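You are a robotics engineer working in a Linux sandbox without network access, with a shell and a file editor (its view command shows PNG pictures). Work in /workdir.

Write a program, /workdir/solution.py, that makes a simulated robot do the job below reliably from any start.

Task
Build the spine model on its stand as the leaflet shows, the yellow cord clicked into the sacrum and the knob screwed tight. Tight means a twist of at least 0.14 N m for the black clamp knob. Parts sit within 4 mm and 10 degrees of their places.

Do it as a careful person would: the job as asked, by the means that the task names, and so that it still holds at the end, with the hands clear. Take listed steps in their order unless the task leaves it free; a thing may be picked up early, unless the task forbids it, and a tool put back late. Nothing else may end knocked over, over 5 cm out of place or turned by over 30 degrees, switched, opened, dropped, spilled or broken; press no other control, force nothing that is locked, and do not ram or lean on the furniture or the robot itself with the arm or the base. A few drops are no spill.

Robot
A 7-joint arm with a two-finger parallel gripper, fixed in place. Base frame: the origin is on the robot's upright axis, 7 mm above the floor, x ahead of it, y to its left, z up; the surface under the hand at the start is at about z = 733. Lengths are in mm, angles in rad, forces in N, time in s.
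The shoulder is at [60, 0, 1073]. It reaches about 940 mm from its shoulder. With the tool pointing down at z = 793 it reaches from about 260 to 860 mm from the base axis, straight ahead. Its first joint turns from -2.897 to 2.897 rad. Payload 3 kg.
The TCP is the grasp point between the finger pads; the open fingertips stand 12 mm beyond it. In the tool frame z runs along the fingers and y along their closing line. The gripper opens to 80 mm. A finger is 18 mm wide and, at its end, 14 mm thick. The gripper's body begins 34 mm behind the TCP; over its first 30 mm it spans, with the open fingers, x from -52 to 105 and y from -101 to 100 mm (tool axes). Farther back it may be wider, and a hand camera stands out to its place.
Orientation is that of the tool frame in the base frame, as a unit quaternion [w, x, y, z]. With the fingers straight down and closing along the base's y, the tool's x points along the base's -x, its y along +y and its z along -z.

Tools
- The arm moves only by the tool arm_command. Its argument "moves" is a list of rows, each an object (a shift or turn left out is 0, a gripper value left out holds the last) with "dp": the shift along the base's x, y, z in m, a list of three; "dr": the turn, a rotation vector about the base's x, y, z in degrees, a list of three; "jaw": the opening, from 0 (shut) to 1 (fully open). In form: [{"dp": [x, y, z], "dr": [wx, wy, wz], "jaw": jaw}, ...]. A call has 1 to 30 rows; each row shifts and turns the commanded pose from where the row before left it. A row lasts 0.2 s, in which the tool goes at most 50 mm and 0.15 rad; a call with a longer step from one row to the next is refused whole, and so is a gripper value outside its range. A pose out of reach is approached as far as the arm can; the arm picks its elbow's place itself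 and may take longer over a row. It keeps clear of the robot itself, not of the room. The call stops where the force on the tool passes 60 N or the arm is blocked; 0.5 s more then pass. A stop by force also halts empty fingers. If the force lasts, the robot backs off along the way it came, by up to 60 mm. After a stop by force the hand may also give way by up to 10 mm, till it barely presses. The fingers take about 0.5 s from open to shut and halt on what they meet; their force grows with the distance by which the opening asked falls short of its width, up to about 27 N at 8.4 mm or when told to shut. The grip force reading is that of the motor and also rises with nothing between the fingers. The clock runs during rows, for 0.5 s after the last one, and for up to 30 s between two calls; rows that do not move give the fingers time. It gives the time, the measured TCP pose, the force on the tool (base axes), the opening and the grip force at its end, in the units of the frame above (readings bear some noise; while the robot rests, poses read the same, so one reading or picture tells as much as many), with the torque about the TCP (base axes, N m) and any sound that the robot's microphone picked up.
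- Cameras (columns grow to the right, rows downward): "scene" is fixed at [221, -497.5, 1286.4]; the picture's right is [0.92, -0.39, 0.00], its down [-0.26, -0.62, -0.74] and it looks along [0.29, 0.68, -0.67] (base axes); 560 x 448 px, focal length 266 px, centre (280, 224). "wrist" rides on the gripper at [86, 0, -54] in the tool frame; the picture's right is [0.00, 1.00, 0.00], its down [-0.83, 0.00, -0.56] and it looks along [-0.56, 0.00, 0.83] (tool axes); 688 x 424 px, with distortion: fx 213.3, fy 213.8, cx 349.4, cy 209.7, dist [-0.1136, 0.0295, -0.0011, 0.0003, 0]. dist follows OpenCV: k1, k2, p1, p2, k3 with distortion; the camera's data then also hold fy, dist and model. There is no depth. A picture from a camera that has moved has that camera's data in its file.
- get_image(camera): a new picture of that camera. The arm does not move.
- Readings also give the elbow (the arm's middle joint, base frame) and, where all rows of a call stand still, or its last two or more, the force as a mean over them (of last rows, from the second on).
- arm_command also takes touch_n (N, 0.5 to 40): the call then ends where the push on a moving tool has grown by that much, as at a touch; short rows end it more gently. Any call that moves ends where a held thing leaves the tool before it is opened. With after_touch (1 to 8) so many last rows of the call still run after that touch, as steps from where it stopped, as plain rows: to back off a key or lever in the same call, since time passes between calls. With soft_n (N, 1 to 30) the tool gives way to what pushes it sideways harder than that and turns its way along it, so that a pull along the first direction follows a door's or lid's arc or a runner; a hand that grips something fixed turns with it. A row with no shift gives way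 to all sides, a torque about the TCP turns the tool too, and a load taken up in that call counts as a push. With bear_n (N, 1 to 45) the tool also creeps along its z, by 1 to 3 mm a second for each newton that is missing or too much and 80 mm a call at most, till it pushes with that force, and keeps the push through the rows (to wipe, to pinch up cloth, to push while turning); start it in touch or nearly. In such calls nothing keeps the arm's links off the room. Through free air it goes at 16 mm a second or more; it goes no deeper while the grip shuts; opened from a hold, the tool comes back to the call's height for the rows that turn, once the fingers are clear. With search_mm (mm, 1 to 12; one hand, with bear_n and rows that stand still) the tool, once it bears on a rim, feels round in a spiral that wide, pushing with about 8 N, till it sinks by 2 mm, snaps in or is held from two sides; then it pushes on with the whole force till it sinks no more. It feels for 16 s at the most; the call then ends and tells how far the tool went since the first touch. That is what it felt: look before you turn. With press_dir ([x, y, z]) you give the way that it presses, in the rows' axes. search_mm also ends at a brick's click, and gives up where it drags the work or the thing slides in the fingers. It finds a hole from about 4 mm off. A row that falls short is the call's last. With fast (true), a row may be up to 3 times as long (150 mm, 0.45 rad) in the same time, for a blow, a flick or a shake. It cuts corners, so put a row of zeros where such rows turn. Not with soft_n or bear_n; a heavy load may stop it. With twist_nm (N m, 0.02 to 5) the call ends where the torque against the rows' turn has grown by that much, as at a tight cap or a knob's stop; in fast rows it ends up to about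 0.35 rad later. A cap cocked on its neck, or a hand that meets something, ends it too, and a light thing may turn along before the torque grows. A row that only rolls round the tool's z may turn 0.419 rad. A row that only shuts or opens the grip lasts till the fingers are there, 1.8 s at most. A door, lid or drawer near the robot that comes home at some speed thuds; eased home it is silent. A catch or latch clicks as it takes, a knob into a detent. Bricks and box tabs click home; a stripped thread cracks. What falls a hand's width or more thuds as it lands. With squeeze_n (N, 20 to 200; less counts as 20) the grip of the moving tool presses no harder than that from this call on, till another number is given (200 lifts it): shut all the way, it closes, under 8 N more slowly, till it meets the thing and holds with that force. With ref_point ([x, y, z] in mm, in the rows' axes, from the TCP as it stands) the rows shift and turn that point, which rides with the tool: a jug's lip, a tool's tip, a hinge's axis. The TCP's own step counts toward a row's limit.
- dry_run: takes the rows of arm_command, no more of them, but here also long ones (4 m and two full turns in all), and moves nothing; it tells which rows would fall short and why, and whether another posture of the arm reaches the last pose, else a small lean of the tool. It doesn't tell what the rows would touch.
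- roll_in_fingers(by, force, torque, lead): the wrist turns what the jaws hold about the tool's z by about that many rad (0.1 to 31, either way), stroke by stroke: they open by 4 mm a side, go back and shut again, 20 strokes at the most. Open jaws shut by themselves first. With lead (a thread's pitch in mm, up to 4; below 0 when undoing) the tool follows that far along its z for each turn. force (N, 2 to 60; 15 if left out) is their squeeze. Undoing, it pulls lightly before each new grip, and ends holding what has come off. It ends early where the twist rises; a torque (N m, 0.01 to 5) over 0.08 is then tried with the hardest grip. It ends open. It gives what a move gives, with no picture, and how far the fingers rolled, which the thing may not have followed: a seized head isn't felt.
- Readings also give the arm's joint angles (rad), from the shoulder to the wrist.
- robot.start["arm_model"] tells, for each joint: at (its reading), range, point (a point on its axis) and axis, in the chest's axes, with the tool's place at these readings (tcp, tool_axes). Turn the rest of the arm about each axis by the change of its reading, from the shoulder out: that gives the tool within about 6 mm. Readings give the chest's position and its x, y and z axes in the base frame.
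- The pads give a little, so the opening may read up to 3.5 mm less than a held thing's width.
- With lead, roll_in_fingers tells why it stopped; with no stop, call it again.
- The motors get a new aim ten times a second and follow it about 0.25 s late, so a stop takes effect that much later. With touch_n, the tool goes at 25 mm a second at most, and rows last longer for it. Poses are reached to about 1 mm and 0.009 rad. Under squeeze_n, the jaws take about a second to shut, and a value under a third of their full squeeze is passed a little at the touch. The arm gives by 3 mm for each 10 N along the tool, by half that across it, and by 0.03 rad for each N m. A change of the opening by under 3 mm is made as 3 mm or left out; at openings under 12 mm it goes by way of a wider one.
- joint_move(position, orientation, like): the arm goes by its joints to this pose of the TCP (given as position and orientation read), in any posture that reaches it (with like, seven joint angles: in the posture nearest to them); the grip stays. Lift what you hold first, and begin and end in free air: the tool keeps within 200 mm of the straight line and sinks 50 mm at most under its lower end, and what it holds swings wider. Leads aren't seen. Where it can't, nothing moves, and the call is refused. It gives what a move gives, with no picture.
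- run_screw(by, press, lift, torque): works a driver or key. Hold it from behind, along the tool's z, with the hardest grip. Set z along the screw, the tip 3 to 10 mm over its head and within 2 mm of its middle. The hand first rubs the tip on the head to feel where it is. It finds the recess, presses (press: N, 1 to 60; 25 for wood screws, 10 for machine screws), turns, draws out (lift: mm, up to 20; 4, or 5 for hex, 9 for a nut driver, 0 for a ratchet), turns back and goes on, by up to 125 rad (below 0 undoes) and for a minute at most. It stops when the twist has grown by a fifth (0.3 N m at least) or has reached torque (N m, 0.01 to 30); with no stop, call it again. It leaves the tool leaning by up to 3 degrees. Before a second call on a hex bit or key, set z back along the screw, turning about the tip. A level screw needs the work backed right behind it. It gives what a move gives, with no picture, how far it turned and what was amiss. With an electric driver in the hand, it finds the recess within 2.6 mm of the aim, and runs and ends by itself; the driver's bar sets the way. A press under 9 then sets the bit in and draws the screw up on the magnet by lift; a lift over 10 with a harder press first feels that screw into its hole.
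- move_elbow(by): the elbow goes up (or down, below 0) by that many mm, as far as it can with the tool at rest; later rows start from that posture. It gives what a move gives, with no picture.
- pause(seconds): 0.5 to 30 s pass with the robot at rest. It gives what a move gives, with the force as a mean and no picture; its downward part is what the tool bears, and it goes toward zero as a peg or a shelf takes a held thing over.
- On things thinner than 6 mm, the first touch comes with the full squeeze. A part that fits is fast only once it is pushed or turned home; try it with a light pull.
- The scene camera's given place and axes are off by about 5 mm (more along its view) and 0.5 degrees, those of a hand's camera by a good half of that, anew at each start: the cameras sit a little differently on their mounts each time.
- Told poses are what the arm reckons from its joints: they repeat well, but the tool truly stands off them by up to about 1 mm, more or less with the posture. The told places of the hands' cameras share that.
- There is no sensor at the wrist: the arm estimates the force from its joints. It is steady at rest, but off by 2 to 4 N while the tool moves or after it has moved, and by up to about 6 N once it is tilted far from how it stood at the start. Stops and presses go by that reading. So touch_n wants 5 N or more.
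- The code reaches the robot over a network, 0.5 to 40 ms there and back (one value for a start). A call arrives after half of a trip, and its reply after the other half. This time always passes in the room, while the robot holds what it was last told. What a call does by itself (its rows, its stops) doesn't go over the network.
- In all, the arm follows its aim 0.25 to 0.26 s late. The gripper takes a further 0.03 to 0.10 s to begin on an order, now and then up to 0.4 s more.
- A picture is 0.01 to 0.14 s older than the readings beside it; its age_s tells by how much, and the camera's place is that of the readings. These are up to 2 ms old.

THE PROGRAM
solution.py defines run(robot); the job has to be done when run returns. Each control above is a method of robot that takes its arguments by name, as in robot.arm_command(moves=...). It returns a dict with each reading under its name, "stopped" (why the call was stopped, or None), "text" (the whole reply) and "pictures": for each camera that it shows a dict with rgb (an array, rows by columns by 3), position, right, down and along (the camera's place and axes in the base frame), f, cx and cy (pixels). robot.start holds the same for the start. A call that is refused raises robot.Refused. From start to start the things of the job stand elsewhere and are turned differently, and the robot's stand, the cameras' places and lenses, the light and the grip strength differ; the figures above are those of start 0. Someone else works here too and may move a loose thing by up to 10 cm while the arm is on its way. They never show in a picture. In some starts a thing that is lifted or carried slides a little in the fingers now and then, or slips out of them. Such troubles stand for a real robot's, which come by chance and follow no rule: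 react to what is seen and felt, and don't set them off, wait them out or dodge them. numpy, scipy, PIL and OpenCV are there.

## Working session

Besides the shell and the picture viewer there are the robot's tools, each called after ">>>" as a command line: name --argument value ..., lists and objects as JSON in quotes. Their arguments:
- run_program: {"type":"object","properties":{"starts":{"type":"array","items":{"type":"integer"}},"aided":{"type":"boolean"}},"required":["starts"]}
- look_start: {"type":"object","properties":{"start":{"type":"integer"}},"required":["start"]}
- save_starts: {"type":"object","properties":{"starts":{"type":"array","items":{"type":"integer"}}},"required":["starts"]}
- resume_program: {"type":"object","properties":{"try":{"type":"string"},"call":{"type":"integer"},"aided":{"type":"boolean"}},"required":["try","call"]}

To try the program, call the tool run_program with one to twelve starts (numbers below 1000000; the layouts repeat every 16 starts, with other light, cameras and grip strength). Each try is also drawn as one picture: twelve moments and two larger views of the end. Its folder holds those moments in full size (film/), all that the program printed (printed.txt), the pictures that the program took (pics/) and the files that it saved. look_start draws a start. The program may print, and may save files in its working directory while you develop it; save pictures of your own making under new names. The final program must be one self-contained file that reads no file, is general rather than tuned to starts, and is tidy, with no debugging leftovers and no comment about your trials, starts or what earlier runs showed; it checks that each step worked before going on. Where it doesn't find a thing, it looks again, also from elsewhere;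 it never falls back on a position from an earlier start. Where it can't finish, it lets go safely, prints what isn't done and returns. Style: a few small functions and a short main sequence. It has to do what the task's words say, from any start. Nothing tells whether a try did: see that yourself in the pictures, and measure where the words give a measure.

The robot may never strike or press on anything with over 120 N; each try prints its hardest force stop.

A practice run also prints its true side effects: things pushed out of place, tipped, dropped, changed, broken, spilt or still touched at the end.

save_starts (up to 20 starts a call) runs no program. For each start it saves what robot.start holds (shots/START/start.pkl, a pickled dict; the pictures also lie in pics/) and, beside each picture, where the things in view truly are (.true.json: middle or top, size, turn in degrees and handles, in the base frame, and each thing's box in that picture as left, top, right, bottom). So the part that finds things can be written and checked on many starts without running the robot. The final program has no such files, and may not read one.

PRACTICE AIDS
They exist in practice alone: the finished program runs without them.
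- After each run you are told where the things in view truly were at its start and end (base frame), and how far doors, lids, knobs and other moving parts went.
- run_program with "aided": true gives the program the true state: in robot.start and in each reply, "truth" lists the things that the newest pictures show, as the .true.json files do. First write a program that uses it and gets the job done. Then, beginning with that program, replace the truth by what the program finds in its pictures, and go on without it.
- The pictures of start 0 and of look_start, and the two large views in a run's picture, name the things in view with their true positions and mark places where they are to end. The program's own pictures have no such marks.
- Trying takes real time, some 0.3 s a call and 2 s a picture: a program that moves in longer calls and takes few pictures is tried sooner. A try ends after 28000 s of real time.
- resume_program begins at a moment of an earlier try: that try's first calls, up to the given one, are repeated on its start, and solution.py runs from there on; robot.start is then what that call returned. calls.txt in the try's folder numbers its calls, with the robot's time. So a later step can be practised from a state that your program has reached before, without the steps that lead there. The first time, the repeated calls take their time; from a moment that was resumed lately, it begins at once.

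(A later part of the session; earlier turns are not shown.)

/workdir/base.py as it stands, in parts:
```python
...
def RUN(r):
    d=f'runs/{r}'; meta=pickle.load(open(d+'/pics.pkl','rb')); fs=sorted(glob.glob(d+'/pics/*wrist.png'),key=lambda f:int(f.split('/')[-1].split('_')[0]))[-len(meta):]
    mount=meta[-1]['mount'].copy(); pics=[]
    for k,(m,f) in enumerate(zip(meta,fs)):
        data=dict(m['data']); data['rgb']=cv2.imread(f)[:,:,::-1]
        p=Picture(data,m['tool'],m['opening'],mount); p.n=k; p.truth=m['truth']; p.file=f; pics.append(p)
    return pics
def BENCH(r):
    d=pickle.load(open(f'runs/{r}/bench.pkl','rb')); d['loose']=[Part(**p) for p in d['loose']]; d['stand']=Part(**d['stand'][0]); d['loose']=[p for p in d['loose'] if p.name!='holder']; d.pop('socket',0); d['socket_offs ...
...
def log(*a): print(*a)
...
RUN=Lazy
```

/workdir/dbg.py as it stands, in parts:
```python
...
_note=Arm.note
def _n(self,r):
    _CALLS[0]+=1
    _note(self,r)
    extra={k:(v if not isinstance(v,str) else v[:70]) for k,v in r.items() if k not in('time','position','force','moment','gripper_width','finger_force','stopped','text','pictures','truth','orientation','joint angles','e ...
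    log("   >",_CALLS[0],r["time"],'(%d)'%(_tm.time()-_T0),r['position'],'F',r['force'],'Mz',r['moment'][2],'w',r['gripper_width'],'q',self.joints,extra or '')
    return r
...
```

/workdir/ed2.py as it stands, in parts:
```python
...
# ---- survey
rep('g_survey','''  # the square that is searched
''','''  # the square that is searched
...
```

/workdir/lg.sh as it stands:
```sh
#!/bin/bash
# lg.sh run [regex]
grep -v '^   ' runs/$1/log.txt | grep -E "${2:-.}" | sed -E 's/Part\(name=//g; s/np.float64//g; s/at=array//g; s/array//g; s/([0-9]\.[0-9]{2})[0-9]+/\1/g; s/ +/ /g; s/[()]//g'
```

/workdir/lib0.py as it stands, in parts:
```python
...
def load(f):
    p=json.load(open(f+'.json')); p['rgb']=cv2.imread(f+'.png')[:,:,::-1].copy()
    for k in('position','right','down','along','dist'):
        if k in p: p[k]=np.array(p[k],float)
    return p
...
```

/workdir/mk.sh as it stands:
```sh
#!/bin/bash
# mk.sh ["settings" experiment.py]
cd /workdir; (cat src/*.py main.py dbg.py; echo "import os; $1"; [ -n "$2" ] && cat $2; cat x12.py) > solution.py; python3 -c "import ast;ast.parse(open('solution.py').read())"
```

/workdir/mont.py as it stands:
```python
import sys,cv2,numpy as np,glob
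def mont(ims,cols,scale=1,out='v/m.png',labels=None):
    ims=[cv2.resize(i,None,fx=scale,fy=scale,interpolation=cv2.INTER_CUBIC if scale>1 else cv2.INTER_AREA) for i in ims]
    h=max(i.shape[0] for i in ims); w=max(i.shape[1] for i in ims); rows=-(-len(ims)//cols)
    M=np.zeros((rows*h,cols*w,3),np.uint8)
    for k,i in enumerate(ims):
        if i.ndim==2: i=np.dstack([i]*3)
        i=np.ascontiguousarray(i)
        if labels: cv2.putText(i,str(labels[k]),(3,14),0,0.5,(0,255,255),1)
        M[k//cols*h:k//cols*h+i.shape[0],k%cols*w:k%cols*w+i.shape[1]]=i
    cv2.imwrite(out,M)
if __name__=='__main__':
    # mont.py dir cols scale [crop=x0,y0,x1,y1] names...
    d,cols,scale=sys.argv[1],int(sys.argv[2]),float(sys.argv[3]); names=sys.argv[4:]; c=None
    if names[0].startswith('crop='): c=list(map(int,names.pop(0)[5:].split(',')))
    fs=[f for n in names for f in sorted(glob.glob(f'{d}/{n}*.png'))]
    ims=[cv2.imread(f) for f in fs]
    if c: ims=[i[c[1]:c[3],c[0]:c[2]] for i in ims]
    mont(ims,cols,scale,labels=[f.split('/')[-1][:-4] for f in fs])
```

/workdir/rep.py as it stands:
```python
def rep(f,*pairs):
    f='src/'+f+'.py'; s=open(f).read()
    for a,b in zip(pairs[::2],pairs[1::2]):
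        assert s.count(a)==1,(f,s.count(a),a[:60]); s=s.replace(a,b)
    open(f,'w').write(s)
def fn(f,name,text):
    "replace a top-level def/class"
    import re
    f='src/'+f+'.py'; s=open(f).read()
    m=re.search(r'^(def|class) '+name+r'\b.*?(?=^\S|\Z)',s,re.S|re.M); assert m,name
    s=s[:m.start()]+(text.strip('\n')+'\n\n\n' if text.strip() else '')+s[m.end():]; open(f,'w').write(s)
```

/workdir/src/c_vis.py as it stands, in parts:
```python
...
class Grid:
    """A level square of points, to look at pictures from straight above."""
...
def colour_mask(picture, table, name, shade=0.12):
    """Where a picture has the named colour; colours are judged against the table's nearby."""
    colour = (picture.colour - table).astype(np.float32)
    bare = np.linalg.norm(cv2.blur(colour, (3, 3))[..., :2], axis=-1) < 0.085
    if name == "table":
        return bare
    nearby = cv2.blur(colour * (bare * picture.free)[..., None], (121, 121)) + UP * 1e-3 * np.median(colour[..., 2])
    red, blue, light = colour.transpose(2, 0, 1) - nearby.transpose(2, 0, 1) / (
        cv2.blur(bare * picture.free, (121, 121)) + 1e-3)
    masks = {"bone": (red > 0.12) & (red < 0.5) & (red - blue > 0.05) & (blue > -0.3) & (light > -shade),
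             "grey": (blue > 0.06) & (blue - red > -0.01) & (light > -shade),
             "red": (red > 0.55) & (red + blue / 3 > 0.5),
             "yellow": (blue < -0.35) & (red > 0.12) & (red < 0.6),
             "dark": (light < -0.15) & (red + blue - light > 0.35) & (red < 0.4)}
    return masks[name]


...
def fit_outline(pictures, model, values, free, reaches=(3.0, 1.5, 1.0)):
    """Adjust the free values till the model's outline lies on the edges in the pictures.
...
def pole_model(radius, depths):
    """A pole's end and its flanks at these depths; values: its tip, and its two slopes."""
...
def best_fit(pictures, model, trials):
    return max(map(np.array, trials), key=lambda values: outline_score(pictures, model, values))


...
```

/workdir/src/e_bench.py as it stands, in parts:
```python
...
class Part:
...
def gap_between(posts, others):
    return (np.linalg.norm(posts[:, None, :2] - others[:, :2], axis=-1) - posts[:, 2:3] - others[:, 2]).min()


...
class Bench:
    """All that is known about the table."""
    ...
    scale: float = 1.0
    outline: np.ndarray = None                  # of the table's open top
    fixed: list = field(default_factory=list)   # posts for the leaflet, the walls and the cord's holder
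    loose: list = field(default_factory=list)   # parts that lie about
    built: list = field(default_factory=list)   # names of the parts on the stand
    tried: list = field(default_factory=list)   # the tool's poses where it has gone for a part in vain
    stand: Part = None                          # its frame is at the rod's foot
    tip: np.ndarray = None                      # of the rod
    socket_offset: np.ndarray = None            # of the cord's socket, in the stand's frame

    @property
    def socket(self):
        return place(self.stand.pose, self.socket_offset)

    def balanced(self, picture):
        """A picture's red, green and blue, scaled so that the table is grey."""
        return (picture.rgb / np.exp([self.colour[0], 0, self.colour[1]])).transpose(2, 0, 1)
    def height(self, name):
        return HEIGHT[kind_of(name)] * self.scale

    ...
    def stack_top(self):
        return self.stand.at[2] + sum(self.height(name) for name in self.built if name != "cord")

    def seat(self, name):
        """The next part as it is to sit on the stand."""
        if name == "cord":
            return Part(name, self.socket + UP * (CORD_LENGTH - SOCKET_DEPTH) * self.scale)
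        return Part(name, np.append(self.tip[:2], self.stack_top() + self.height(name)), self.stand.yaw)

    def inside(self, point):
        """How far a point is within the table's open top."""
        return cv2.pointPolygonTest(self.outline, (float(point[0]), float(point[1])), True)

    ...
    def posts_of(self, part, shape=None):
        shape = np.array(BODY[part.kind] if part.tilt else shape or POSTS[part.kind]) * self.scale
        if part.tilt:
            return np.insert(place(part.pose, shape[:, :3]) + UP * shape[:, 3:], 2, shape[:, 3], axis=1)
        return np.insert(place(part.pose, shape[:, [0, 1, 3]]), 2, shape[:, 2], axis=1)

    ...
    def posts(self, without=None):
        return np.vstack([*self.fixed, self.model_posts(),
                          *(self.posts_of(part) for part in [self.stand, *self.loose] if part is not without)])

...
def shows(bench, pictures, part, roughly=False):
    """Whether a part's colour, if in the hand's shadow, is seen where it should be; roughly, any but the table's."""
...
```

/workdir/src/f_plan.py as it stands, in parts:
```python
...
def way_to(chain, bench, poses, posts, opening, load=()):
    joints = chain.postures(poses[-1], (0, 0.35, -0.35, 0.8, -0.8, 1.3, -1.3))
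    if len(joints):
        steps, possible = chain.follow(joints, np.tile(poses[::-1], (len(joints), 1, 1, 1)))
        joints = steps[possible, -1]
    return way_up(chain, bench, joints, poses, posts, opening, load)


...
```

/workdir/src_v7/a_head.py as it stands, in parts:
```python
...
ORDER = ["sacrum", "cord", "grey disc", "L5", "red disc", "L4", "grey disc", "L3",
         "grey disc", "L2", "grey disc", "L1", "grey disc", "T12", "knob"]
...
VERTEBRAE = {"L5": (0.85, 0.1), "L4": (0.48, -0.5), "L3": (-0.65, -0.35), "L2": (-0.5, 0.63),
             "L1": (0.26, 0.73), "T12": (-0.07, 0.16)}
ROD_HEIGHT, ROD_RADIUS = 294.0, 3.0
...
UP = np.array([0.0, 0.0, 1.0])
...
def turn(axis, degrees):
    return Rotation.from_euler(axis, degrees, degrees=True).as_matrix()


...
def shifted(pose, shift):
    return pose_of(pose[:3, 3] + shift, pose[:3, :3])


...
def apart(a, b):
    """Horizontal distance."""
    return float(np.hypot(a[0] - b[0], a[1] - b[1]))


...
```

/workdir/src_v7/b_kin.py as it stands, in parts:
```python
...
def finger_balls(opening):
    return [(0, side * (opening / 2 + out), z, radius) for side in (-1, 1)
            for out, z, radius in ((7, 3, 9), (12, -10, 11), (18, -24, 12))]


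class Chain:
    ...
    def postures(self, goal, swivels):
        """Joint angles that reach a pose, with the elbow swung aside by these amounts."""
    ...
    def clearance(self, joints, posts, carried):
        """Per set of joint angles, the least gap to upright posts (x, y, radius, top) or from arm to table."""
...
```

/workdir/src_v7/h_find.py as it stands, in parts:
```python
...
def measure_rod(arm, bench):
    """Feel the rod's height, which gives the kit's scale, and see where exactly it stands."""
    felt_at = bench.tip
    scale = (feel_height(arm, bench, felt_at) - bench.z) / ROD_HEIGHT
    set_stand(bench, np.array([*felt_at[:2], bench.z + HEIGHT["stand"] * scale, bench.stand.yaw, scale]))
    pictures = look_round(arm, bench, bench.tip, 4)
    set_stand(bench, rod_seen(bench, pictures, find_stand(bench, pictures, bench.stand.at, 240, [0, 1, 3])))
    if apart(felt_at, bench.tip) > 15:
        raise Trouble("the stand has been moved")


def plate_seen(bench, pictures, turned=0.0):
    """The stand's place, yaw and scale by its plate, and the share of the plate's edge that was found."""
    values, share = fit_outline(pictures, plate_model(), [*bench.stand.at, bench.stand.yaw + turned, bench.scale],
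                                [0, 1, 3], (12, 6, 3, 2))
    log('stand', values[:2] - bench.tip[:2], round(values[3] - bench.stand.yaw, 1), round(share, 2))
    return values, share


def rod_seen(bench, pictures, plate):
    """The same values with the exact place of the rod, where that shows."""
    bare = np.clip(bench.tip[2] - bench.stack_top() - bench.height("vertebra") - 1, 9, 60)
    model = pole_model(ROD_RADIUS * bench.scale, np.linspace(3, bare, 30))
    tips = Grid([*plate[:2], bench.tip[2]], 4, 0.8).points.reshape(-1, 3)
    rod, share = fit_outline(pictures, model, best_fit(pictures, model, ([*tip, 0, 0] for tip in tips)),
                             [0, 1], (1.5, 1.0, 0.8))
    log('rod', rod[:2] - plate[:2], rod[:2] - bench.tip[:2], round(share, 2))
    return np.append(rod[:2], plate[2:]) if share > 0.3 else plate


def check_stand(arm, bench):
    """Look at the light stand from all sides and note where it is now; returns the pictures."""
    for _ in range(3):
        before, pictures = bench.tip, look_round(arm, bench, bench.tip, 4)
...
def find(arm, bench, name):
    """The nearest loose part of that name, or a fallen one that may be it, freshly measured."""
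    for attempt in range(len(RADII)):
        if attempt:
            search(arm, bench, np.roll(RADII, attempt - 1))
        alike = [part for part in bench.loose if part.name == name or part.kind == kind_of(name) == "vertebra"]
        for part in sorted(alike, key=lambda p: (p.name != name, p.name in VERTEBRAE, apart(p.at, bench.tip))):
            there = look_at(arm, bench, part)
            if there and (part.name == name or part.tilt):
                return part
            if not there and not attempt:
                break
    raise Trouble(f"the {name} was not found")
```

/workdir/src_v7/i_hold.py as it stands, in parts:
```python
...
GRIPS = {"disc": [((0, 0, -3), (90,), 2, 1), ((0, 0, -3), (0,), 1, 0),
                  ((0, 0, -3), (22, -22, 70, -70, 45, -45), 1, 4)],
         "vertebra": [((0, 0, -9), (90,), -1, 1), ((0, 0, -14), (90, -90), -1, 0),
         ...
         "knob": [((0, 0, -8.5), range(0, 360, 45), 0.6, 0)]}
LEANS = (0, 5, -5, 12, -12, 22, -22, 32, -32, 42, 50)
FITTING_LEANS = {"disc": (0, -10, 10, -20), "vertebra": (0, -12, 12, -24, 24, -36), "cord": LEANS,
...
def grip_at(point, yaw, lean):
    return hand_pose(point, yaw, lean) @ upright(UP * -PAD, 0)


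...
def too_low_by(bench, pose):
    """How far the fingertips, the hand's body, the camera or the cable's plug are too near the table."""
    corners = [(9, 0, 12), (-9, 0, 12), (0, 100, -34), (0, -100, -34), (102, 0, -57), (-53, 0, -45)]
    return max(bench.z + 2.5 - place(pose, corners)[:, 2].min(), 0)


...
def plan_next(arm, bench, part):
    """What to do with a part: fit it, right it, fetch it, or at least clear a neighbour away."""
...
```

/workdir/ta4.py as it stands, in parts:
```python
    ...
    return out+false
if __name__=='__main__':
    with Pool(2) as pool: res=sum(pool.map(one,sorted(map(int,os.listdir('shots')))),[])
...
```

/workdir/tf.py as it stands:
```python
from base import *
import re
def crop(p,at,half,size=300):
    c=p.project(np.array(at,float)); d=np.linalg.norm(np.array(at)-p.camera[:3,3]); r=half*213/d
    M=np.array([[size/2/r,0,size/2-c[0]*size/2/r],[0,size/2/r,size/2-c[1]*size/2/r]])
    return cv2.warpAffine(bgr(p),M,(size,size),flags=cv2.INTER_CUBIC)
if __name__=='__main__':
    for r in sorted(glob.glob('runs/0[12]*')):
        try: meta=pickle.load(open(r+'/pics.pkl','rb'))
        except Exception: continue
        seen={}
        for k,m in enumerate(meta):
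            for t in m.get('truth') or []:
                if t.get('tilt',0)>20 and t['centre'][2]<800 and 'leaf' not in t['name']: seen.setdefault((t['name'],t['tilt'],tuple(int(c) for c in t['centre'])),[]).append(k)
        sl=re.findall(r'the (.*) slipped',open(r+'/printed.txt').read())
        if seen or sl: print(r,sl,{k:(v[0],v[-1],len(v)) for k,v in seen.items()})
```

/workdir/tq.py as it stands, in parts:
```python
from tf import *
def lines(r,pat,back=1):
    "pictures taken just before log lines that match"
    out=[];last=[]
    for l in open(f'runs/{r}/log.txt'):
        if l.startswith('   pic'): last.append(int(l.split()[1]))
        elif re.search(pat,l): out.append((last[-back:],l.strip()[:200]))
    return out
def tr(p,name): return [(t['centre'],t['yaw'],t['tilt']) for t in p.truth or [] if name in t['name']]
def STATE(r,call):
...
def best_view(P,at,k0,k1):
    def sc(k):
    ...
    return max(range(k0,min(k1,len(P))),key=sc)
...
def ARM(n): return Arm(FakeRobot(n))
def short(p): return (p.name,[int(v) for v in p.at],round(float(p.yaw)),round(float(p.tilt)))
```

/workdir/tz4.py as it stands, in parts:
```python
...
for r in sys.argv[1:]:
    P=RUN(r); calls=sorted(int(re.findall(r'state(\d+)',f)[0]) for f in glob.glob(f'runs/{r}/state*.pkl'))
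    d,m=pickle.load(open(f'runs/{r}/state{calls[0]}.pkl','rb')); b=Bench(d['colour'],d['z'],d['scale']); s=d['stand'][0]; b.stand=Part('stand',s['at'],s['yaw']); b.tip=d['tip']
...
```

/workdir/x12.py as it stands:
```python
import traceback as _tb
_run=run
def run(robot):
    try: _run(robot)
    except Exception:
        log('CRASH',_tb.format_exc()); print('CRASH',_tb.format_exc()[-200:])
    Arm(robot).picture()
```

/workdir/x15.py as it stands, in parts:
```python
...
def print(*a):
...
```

```bash
cd /workdir; for s in 045_start97 045_start98 045_start99 045_start100 029_start80 029_start83; do grep '^   >' runs/$s/log.txt | tail -2 | head -1 | cut -c1-30; stat -c '%y' runs/$s/solution.py runs/$s/film.png | cut -c1-19 | tr '\n' ' '; echo; done; for s in 97 98 99 100; do echo == $s; ./lg.sh 045_start$s '^rod|^STEP' | awk '/STEP 14/{exit} /^rod/' | sed -E 's/rod \[ ?([^]]*)\] \[[^]]*\] (.*)/(\1|\2)/' | tr '\n' ' '; echo; done
```

```text
   > 3051 3583.8 (11085) [637.
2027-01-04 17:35:42 1970-01-01 00:00:00 
   > 2252 2842.8 (6057) [623.6
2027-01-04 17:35:47 1970-01-01 00:00:00 
   > 986 1364.7 (2779) [733.1,
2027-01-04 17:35:47 1970-01-01 00:00:00 
   > 1023 1411.5 (2959) [633.6
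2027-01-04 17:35:48 1970-01-01 00:00:00 
   > 1341 1874.9 (2894) [276.7
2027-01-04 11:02:03 1970-01-01 00:00:00 
   > 862 1245.4 (1909) [591.1,
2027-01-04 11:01:23 1970-01-01 00:00:00 
== 97
(0.28 -0.23|0.67) (0.59 -0.23|0.61) (0.52 -0.1 |0.7) (0.41 -0.48|0.58) (0.56 -0.29|0.8) (0.37 -0.32|0.73) (0.42 -0.31|0.68) (0.49 -0.1 |0.66) (0.36 -0.29|0.71) (0.47 -0.03|0.71) (0.38 -0.13|0.79) (0.44 -0.19|0.8) (0.54 -0.32|0.67) (0.48 -0.64|0.51) (-4.54 2.14|0.46) 
== 98
(-0.1 0.63|0.57) (0.54 0.17|0.57) (0.74 -0.02|0.51) (0.67 0.09|0.5) (0.51 0.51|0.68) (0.93 -0.26|0.55) (0.92 0.31|0.48) (1.2 0.12|0.5) (1.22 0.18|0.55) (1.07 0.09|0.49) (0.98 0. |0.47) (0.93 0. |0.48) (0.85 0.33|0.51) (0.91 0.24|0.49) (1.2 0.26|0.54) (1.06 0.47|0.52) (-3.16 3.59|0.5) 
== 99
(0.09 0.03|0.63) (0.05 0.05|0.71) (0.18 0.21|0.69) (0.12 0.21|0.67) (-0.11 0.05|0.64) (0.11 0.19|0.74) (0.18 0.27|0.69) (0.14 0.17|0.59) (-0.05 0.14|0.63) (0.06 0.01|0.64) (-0.18 0.24|0.71) (-0.49 0.27|0.7) (0.13 0.29|0.71) (-0.23 0.31|0.71) (-0.2 0.19|0.67) (-0.04 0.07|0.51) (-0.41 0.24|0.53) (-0.22 -0.02|0.66) 
== 100
(0.22 0.41|0.77) (0.38 0.34|0.64) (0.41 0.38|0.75) (0.32 0.29|0.72) (0.36 0.24|0.71) (0.57 0.43|0.62) (0.27 0.15|0.6) (0.31 0.44|0.72) (0.12 0.45|0.69) (0.33 0.41|0.76) (0.08 0.39|0.7) (0.31 0.54|0.81) (0.11 0.43|0.72) (0.1 0.23|0.72) (0.38 0.34|0.63) (0.05 0.39|0.62) (0.05 0.3 |0.44) (0.67 0.26|0.62) 
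```

```bash
cd /workdir && for s in 97 98 99 100; do grep -h "^shows knob" runs/045_start$s/log.txt | cut -c11- | tr '\n' ' '; echo; done; ./lg.sh 045_start98 | grep -B7 -A9 -m2 "out of reach" | grep -vE "^(stand|rod|bore|knob|shows)" | cut -c1-200; ./lg.sh 045_start98 '^look_at .grey|^grip grey|^down .grey' | tail -12 | cut -c1-170; cat > tb1.py <<'E'
from tq import *
r='045_start98'; P=RUN(r); X=lines(r,'^shows knob',4); b=BENCH(r)
ks=[x for x in X if float(x[1].split()[-1])>0][0][0]; ims=[]
for k in ks:
    p=P[k]; ims.append(crop(p,b.tip,45,260))
for k in ks:
    p=P[k]; p.data['rgb']=np.dstack([colour_mask(p,b.colour,'dark')*255]*3).astype(np.uint8); ims.append(crop(p,b.tip,45,260))
mont(ims,4)
E
python3 tb1.py
```

```text
 -4.5  13.2  -5.0  13.2  4.9  -7.7  13.2  -5.2  13.2  -5.7  13.2  -6.0  13.2  -1.9  13.2  -4.0  13.2  52.8 
 2.5  1.1  -3.0  13.2  -1.1  13.2  4.9  -2.4  13.2  -2.4  13.2  1.8  -0.2  13.2 
 13.2  53.0 
 52.8 
askew L3 0.6 0.81 [-1.29 0.79]
STEP 8 call 472
look_at 'grey disc', [886.34, 235.72, 755.12], yaw=92.17, tilt=0.0 'grey disc', [887.22, 236.57, 755.12], yaw=92.29, tilt=0.0
TROUBLE the grey disc is out of reach
STEP 8 call 476
inspect grey disc
parts ['L2', 'L1', 'T12', 'grey', 'grey', 'grey', 'knob'] []
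look_at 'grey disc', [885.89, 236.82, 755.12], yaw=95.49, tilt=0.0 'grey disc', [887.79, 236.42, 755.12], yaw=94.06, tilt=0.0
TROUBLE the grey disc is out of reach
STEP 8 call 502
inspect grey disc
parts ['L2', 'L1', 'T12', 'grey', 'grey', 'grey', 'knob'] []
look_at 'grey disc', [885.98, 236.51, 755.12], yaw=94.75, tilt=0.0 'grey disc', [887.16, 236.39, 755.12], yaw=91.57, tilt=0.0
grip grey disc 47.5 48.26 [-0. -0.28 4.28] 0
grip grey disc 47.5 48.26 [0. 0.16 4.18] 0
grip grey disc 34.6 35.67 [ 5.37 -2.17 7.18] 50
grip grey disc 47.5 48.26 [-0. 0.19 4.58] 0
grip grey disc 47.5 48.26 [0. 0.23 4.08] 0
grip grey disc 39.9 40.92 [ 2.07 -2.07 6.28] 22
grip grey disc 47.5 48.26 [-0. -0.11 4.88] 0
```

View /workdir/v/m.png

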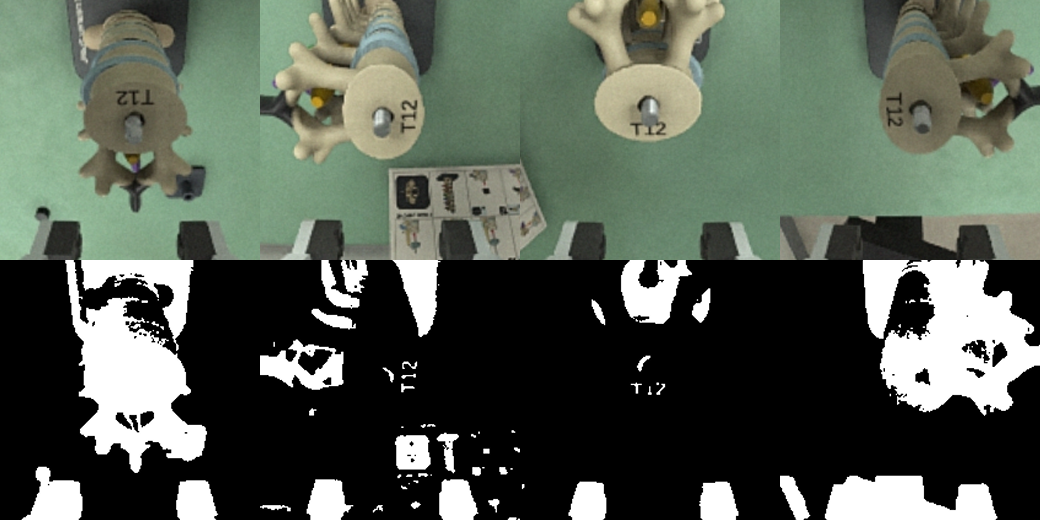

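```bash
cd /workdir && python3 - <<'E'
from rep import *
rep('c_vis','"dark": (light < -0.15) & (red + blue - light > 0.35) & (red < 0.4)}','"dark": (light < np.minimum(3 * (blue - red), -0.15)) & (red + blue - light > 0.35) & (red < 0.4)}')
fn('g_survey','rod_seen','''
def rod_seen(bench, pictures, plate):
    """The same values with the exact place of the rod, as measured while enough of it is bare."""
    bare = min(bench.tip[2] - bench.stack_top() - bench.height("vertebra") - 1, 60)
    if bare > 35:
        model = pole_model(ROD_RADIUS * bench.scale, np.linspace(3, bare, 30))
        tips = Grid([*plate[:2], bench.tip[2]], 2.4, 0.8).points.reshape(-1, 3)
        rod, share = fit_outline(pictures, model, best_fit(pictures, model, ([*tip, 0, 0] for tip in tips)),
                                 [0, 1], (1.5, 1.0, 0.8))
        log('rod', rod[:2] - plate[:2], rod[:2] - bench.tip[:2], round(share, 2))
        if share > 0.3:
            bench.rod_offset = rod[:2] - plate[:2]
    return np.append(plate[:2] + bench.rod_offset, plate[2:])
''')
rep('e_bench','''    socket_offset: np.ndarray = None ''','''    rod_offset: tuple = (0, 0)                  # from where the plate's outline puts the rod
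    socket_offset: np.ndarray = None ''')
E
cat > tb2.py <<'E'
from tq import *
import base; L=[]; base.log=lambda *a:L.append(a)
for r in sorted(glob.glob('runs/02[49]*')+glob.glob('runs/045*')):
    r=r[5:]; X=lines(r,'^shows T12',4); Y=[x for x in lines(r,'^shows knob',4)]
    if not X: continue
    P=RUN(r); d=pickle.load(open(f'runs/{r}/bench.pkl','rb')); b=Bench(d['colour'],d['z'],d['scale']); s=d['stand'][0]; b.stand=Part('stand',s['at'],s['yaw']); b.tip=d['tip']; b.built=ORDER[:-1]
    o=[]
    for ks in [X[-1][0]]+[y[0] for y in Y[-1:]]:
        shows(b,[P[k] for k in ks],b.seat('knob')); o.append(float(L[-1][2]))
    print(r[-3:],o,end='; ')
E
python3 tb2.py; echo; python3 ta4.py | head -1; cat > tb3.py <<'E'
from tq import *
import base; base.log=lambda *a:None
b=STATE('045_start98',476); a=ARM(98); p=min(b.loose,key=lambda p:apart(p.at,(887,236))); posts=b.posts(without=p); print(short(p),b.tip,b.z)
for lean in (22,32,37,42,46,50,55,60,65):
    row=[]
    for yaw in range(-45,76,10):
        g=grip_at(p.at-UP*3,yaw,lean); low=too_low_by(b,g); g=shifted(g,UP*low)
        q=a.chain.postures(g,(0,.35,-.35,.8,-.8,1.3,-1.3))
        w=len(q) and way_to(a.chain,b,[shifted(g,UP*u) for u in (0,30,60)],posts,60)
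        row.append('   -    ' if not len(q) else '%3d/%4s'%(a.chain.clearance(q,posts,finger_balls(60)).max(),'%.1f'%w.cost if w else 'x'))
    print(lean,round(low,1),' '.join(row))
E
python3 tb3.py
```

```text
t80 [-43.2, 41.2]; t82 [-27.0, -16.0]; t83 [-40.5, 52.5]; t84 [-41.4, 52.8]; t86 [-43.2, 52.8]; t90 [-43.2, 53.0]; t91 [-43.2, 18.2]; t95 [-42.7, 52.8]; 100 [-40.1, 52.8]; t97 [-42.2, 50.0]; t98 [-40.9, -10.8]; t99 [-39.6, 52.4]; 
[(('disc', 'false'), 1), (('disc', 'ok'), 295), (('knob', 'false'), 1), (('knob', 'ok'), 34), (('knob', 'unlocated'), 7), (('sacrum', 'false'), 2), (('sacrum', 'ok'), 55), (('sacrum', 'unspotted'), 1), (('vertebra', 'as T12'), 2), (('vertebra', 'false'), 13), (('vertebra', 'ok'), 198), (('vertebra', 'unlocated'), 1)]
('grey disc', [887, 236, 755], 92, 0) [ 617.55  293.92 1044.3 ] 744.9383354533603
22 2.9    -        -        -        -        -        -        -        -        -        -        -        -        -    
32 3.9    -        -        -        -        -        -        -        -        -        -        -        -        -    
37 4.3    -        -        -        -        -        -        -        -        -        -        -        -        -    
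42 4.7    -        -        -        -        -        -        -        -        -        -        -        -        -    
46 4.9    -        -        -        -        -        -        -        -        -        -        -        -        -    
50 5.1    -        -        -        -        -        -        -        -        -        -        -        -        -    
55 8.6    -        -        -        -        -        -        -        -        -        -        -        -        -    
60 15.0    -        -        -        -        -        -        -        -        -        -        -        -        -    
65 21.2    -        -        -        -        -        -        -        -        -        -        -        -        -    Traceback (most recent call last):
  File "<stdin>", line 3, in <module>
  File "/workdir/rep.py", line 10, in fn
    m=re.search(r'^(def|class) '+name+r'\b.*?(?=^\S|\Z)',s,re.S|re.M); assert m,name
                                                                              ^
AssertionError: rod_seen
```

```bash
cd /workdir && python3 - <<'E'
from rep import *
fn('h_find','rod_seen','''
def rod_seen(bench, pictures, plate):
    """The same values with the exact place of the rod, as measured while enough of it is bare."""
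    bare = min(bench.tip[2] - bench.stack_top() - bench.height("vertebra") - 1, 60)
    if bare > 35:
        model = pole_model(ROD_RADIUS * bench.scale, np.linspace(3, bare, 30))
        tips = Grid([*plate[:2], bench.tip[2]], 2.4, 0.8).points.reshape(-1, 3)
        rod, share = fit_outline(pictures, model, best_fit(pictures, model, ([*tip, 0, 0] for tip in tips)),
                                 [0, 1], (1.5, 1.0, 0.8))
        log('rod', rod[:2] - plate[:2], rod[:2] - bench.tip[:2], round(share, 2))
        if share > 0.3:
            bench.rod_offset = rod[:2] - plate[:2]
    return np.append(plate[:2] + bench.rod_offset, plate[2:])
''')
rep('e_bench','''    socket_offset: np.ndarray = None ''','''    rod_offset: tuple = (0, 0)                  # from where the plate's outline puts the rod
    socket_offset: np.ndarray = None ''')
E
sed -i 's/range(-45,76,10)/range(135,256,10)/' tb3.py; python3 tb3.py
```

```text
('grey disc', [887, 236, 755], 92, 0) [ 617.55  293.92 1044.3 ] 744.9383354533603
22 2.9    -        -        -        -        -     -42/   x -35/   x -25/   x -18/   x    -        -        -        -    
32 3.9    -        -     -50/   x -47/   x -42/   x -34/   x -29/   x -25/   x -20/   x    -        -        -        -    
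37 4.3    -        -     -52/   x -49/   x -36/   x -24/   x -18/   x -19/   x -20/   x    -        -        -        -    
42 4.7    -     -56/   x -58/   x -45/   x -23/   x  -8/   x  -2/   x  -8/   x -18/   x    -        -      14/ 0.0    -    
46 4.9    -     -56/   x -61/   x -35/   x -14/   x   0/   x  10/ 1.8   2/ 4.7 -17/   x    -        -      11/ 0.2    -    
50 5.1    -     -61/   x -59/   x -30/   x -26/   x -12/   x   0/   x  -4/   x -17/   x    -        -       6/ 1.3    -    
55 8.6    -     -68/   x -55/   x -43/   x -36/   x -22/   x   0/   x -23/   x -20/   x    -        -      -2/   x    -    
60 15.0    -     -69/   x -51/   x -52/   x -42/   x -30/   x  -2/   x -35/   x    -        -        -      -7/   x    -    
65 21.2    -     -70/   x -49/   x -57/   x -51/   x -36/   x  -4/   x -49/   x    -        -        -     -13/   x    -    
```

```bash
cd /workdir && python3 - <<'E'
from rep import *
rep('i_hold','((0, 0, -3), (22, -22, 70, -70, 45, -45), 1, 4)],','((0, 0, -3), (11, -11, 80, -80, 22, -22, 70, -70), 1, 4), ((0, 0, -3), (34, -34, 58, -58, 46, -46), 1, 6)],',
'32, -32, 42, 50)','32, -32, 40, 45, 50)')
rep('h_find','"""The nearest loose part of that name, or a fallen one that may be it, freshly measured."""','"""The farthest loose part of that name, or a fallen one that may be it, freshly measured."""',
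'''        for part in sorted(alike, key=lambda p: (p.name != name, p.name in VERTEBRAE, apart(p.at, bench.tip))):''',
'''        for part in sorted(alike, key=lambda p: (p.name != name, p.name in VERTEBRAE, -np.hypot(*p.at[:2]))):''')
E
cat > tb4.py <<'E'
from tq import *
import base; base.log=lambda *a:None
from multiprocessing import Pool
R={}
for r in sorted(glob.glob('runs/02[49]*')+glob.glob('runs/03[0-6]*')+glob.glob('runs/04*')):
    st=sorted(int(f.split('state')[-1][:-4]) for f in glob.glob(r+'/state*.pkl'))
    if st:
        b=STATE(r[5:],st[0])
        if len(b.loose)==15 and not b.built: R[int(r.split('start')[1])%16]=(r[5:],st[0])
def one(arg):
    lay,seed=arg; rng=np.random.default_rng(seed*16+lay); b=STATE(*R[lay]); a=ARM(lay); out=[]; t0=time.time(); b.socket_offset=np.array([0,28,50])*b.scale; b.fixed=list(b.fixed); worst=0
    for name in ORDER:
        b.tried=[]; p=max([p for p in b.loose if p.name==name],key=lambda p:np.hypot(*p.at[:2]))
        if seed and name!='cord':
            for _ in range(30):
                q=replace(p,at=p.at+turn('z',rng.uniform(0,360))@[rng.uniform(30,100),0,0],yaw=p.yaw+rng.uniform(-20,20))
                if gap_between(b.posts_of(q),b.posts(without=p))>3 and b.inside(q.at)>40: p.at,p.yaw=q.at,q.yaw; break
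        for _ in range(6):
            t=time.time()
            try: h=plan_next(a,b,p)
            except Trouble: out.append((name,round(apart(p.at,a.chain.shoulder)),[int(v) for v in p.at[:2]],round(p.yaw))); pickle.dump((lay,dict(b.__dict__,loose=[q.__dict__ for q in b.loose],stand=b.stand.__dict__),b.loose.index(p)),open(f'v/oor_{lay}_{seed}_{len(b.built)}.pkl','wb')); break
            finally: worst=max(worst,time.time()-t)
            if not h.goal: break
            h.part.at,h.part.yaw=h.goal.at,h.goal.yaw
        else: out.append((name,'loop'))
        b.loose.remove(p); b.built.append(name)
        if name=='cord': b.fixed.extend(b.posts_of(p)[1:])
    return lay,seed,round(time.time()-t0),round(worst),out
base.look_at=lambda *a:True
if __name__=='__main__':
    print(sorted(R))
    with Pool(2) as pool:
        for r in pool.imap(one,[(l,s) for s in eval(sys.argv[1]) for l in sorted(R)]):
            if r[-1] or r[-2]>20: print(*r,flush=True)
E
time timeout 570 python3 tb4.py "(0,1,2)"
```

```text
Traceback (most recent call last):
  File "/workdir/tb4.py", line 8, in <module>
    b=STATE(r[5:],st[0])
  File "/workdir/tq.py", line 11, in STATE
    d,m=pickle.load(open(f'runs/{r}/state{call}.pkl','rb')); d['loose']=[Part(**p) for p in d['loose']]; d['stand']=Part(**d['stand'][0]); d.pop('rod_offset',0); return Bench(**d)
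                                                                                                                                                                         ~~~~~^^^^^
TypeError: Bench.__init__() got an unexpected keyword argument 'socket'

real	0m0.359s
user	0m0.512s
sys	0m0.039s
```

```bash
cd /workdir && sed -i "s/d.pop('rod_offset',0); return Bench/d.pop('socket',0); return Bench/" tq.py && time timeout 570 python3 tb4.py "(0,1,2)"
```

```text
[0, 1, 2, 3, 4, 5, 6, 7, 9, 10, 11, 12, 13, 14, 15]multiprocessing.pool.RemoteTraceback: 
"""
Traceback (most recent call last):
  File "/workdir/tb4.py", line 13, in one
    b.tried=[]; p=max([p for p in b.loose if p.name==name],key=lambda p:np.hypot(*p.at[:2]))
                  ~~~^^^^^^^^^^^^^^^^^^^^^^^^^^^^^^^^^^^^^^^^^^^^^^^^^^^^^^^^^^^^^^^^^^^^^^^
ValueError: max() iterable argument is empty
"""

The above exception was the direct cause of the following exception:

Traceback (most recent call last):
  File "/workdir/tb4.py", line 33, in <module>
    for r in pool.imap(one,[(l,s) for s in eval(sys.argv[1]) for l in sorted(R)]):
             ~~~~~~~~~^^^^^^^^^^^^^^^^^^^^^^^^^^^^^^^^^^^^^^^^^^^^^^^^^^^^^^^^^^^
ValueError: max() iterable argument is empty

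real	0m8.310s
user	0m15.808s
sys	0m0.219s
```

```bash
cd /workdir && sed -i "s/if len(b.loose)==15 and not b.built/if sorted(p.name for p in b.loose)==sorted(ORDER) and not b.built/" tb4.py && time timeout 570 python3 tb4.py "(0,1,2)"
```

```text
[0, 1, 3, 4, 6, 7, 9, 10, 11, 12, 13, 14]
0 1 23 19 [('L2', 887, [934, -152], 215)]
1 1 49 46 [('red disc', 896, [827, -462], 56)]
3 1 16 14 [('knob', 915, [970, -88], -16)]
4 1 71 43 [('L5', 906, [786, 541], 102)]
11 1 22 19 [('L5', 908, [741, 600], 181)]
0 2 23 19 [('L2', 899, [930, -225], 210)]
1 2 63 44 [('red disc', 875, [820, -431], 33), ('L2', 945, [770, -622], 137)]
3 2 17 13 [('knob', 883, [932, -138], -6)]
4 2 43 39 [('grey disc', 755, [786, 204], 0)]
real	3m20.991s
user	6m35.536s
sys	0m0.718s
```

```bash
cd /workdir && python3 - <<'E'
s=open('dbg.py').read()
s=s.replace("    _note(self,r)\n","    _note(self,r)\n    if r['time']>2500: raise RuntimeError('too long')\n")
open('dbg.py','w').write(s)
E
./mk.sh; python3 - <<'E'
from tq import *
r='045_start97'; P=RUN(r); b=STATE(r,sorted(int(f.split('state')[-1][:-4]) for f in glob.glob(f'runs/{r}/state*.pkl'))[3])
for i,bl in ((2,3),(14,13)):
    pics=[P[k] for k in lines(r,'^rod',4)[i][0]]; b.built=ORDER[:bl]; print(rod_seen(b,pics,plate_seen(b,pics)[0]))
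E
```

```text
stand [-0.16  0.3 ] 0.3 0.85
rod [ 0.54 -0.1 ] [0.38 0.2 ] 0.7
[ 683.1  -227.4   759.43  227.87    0.98]
stand [-2.63  0.62] -1.5 0.66
[ 680.63 -227.08  759.43  226.07    0.98]
```

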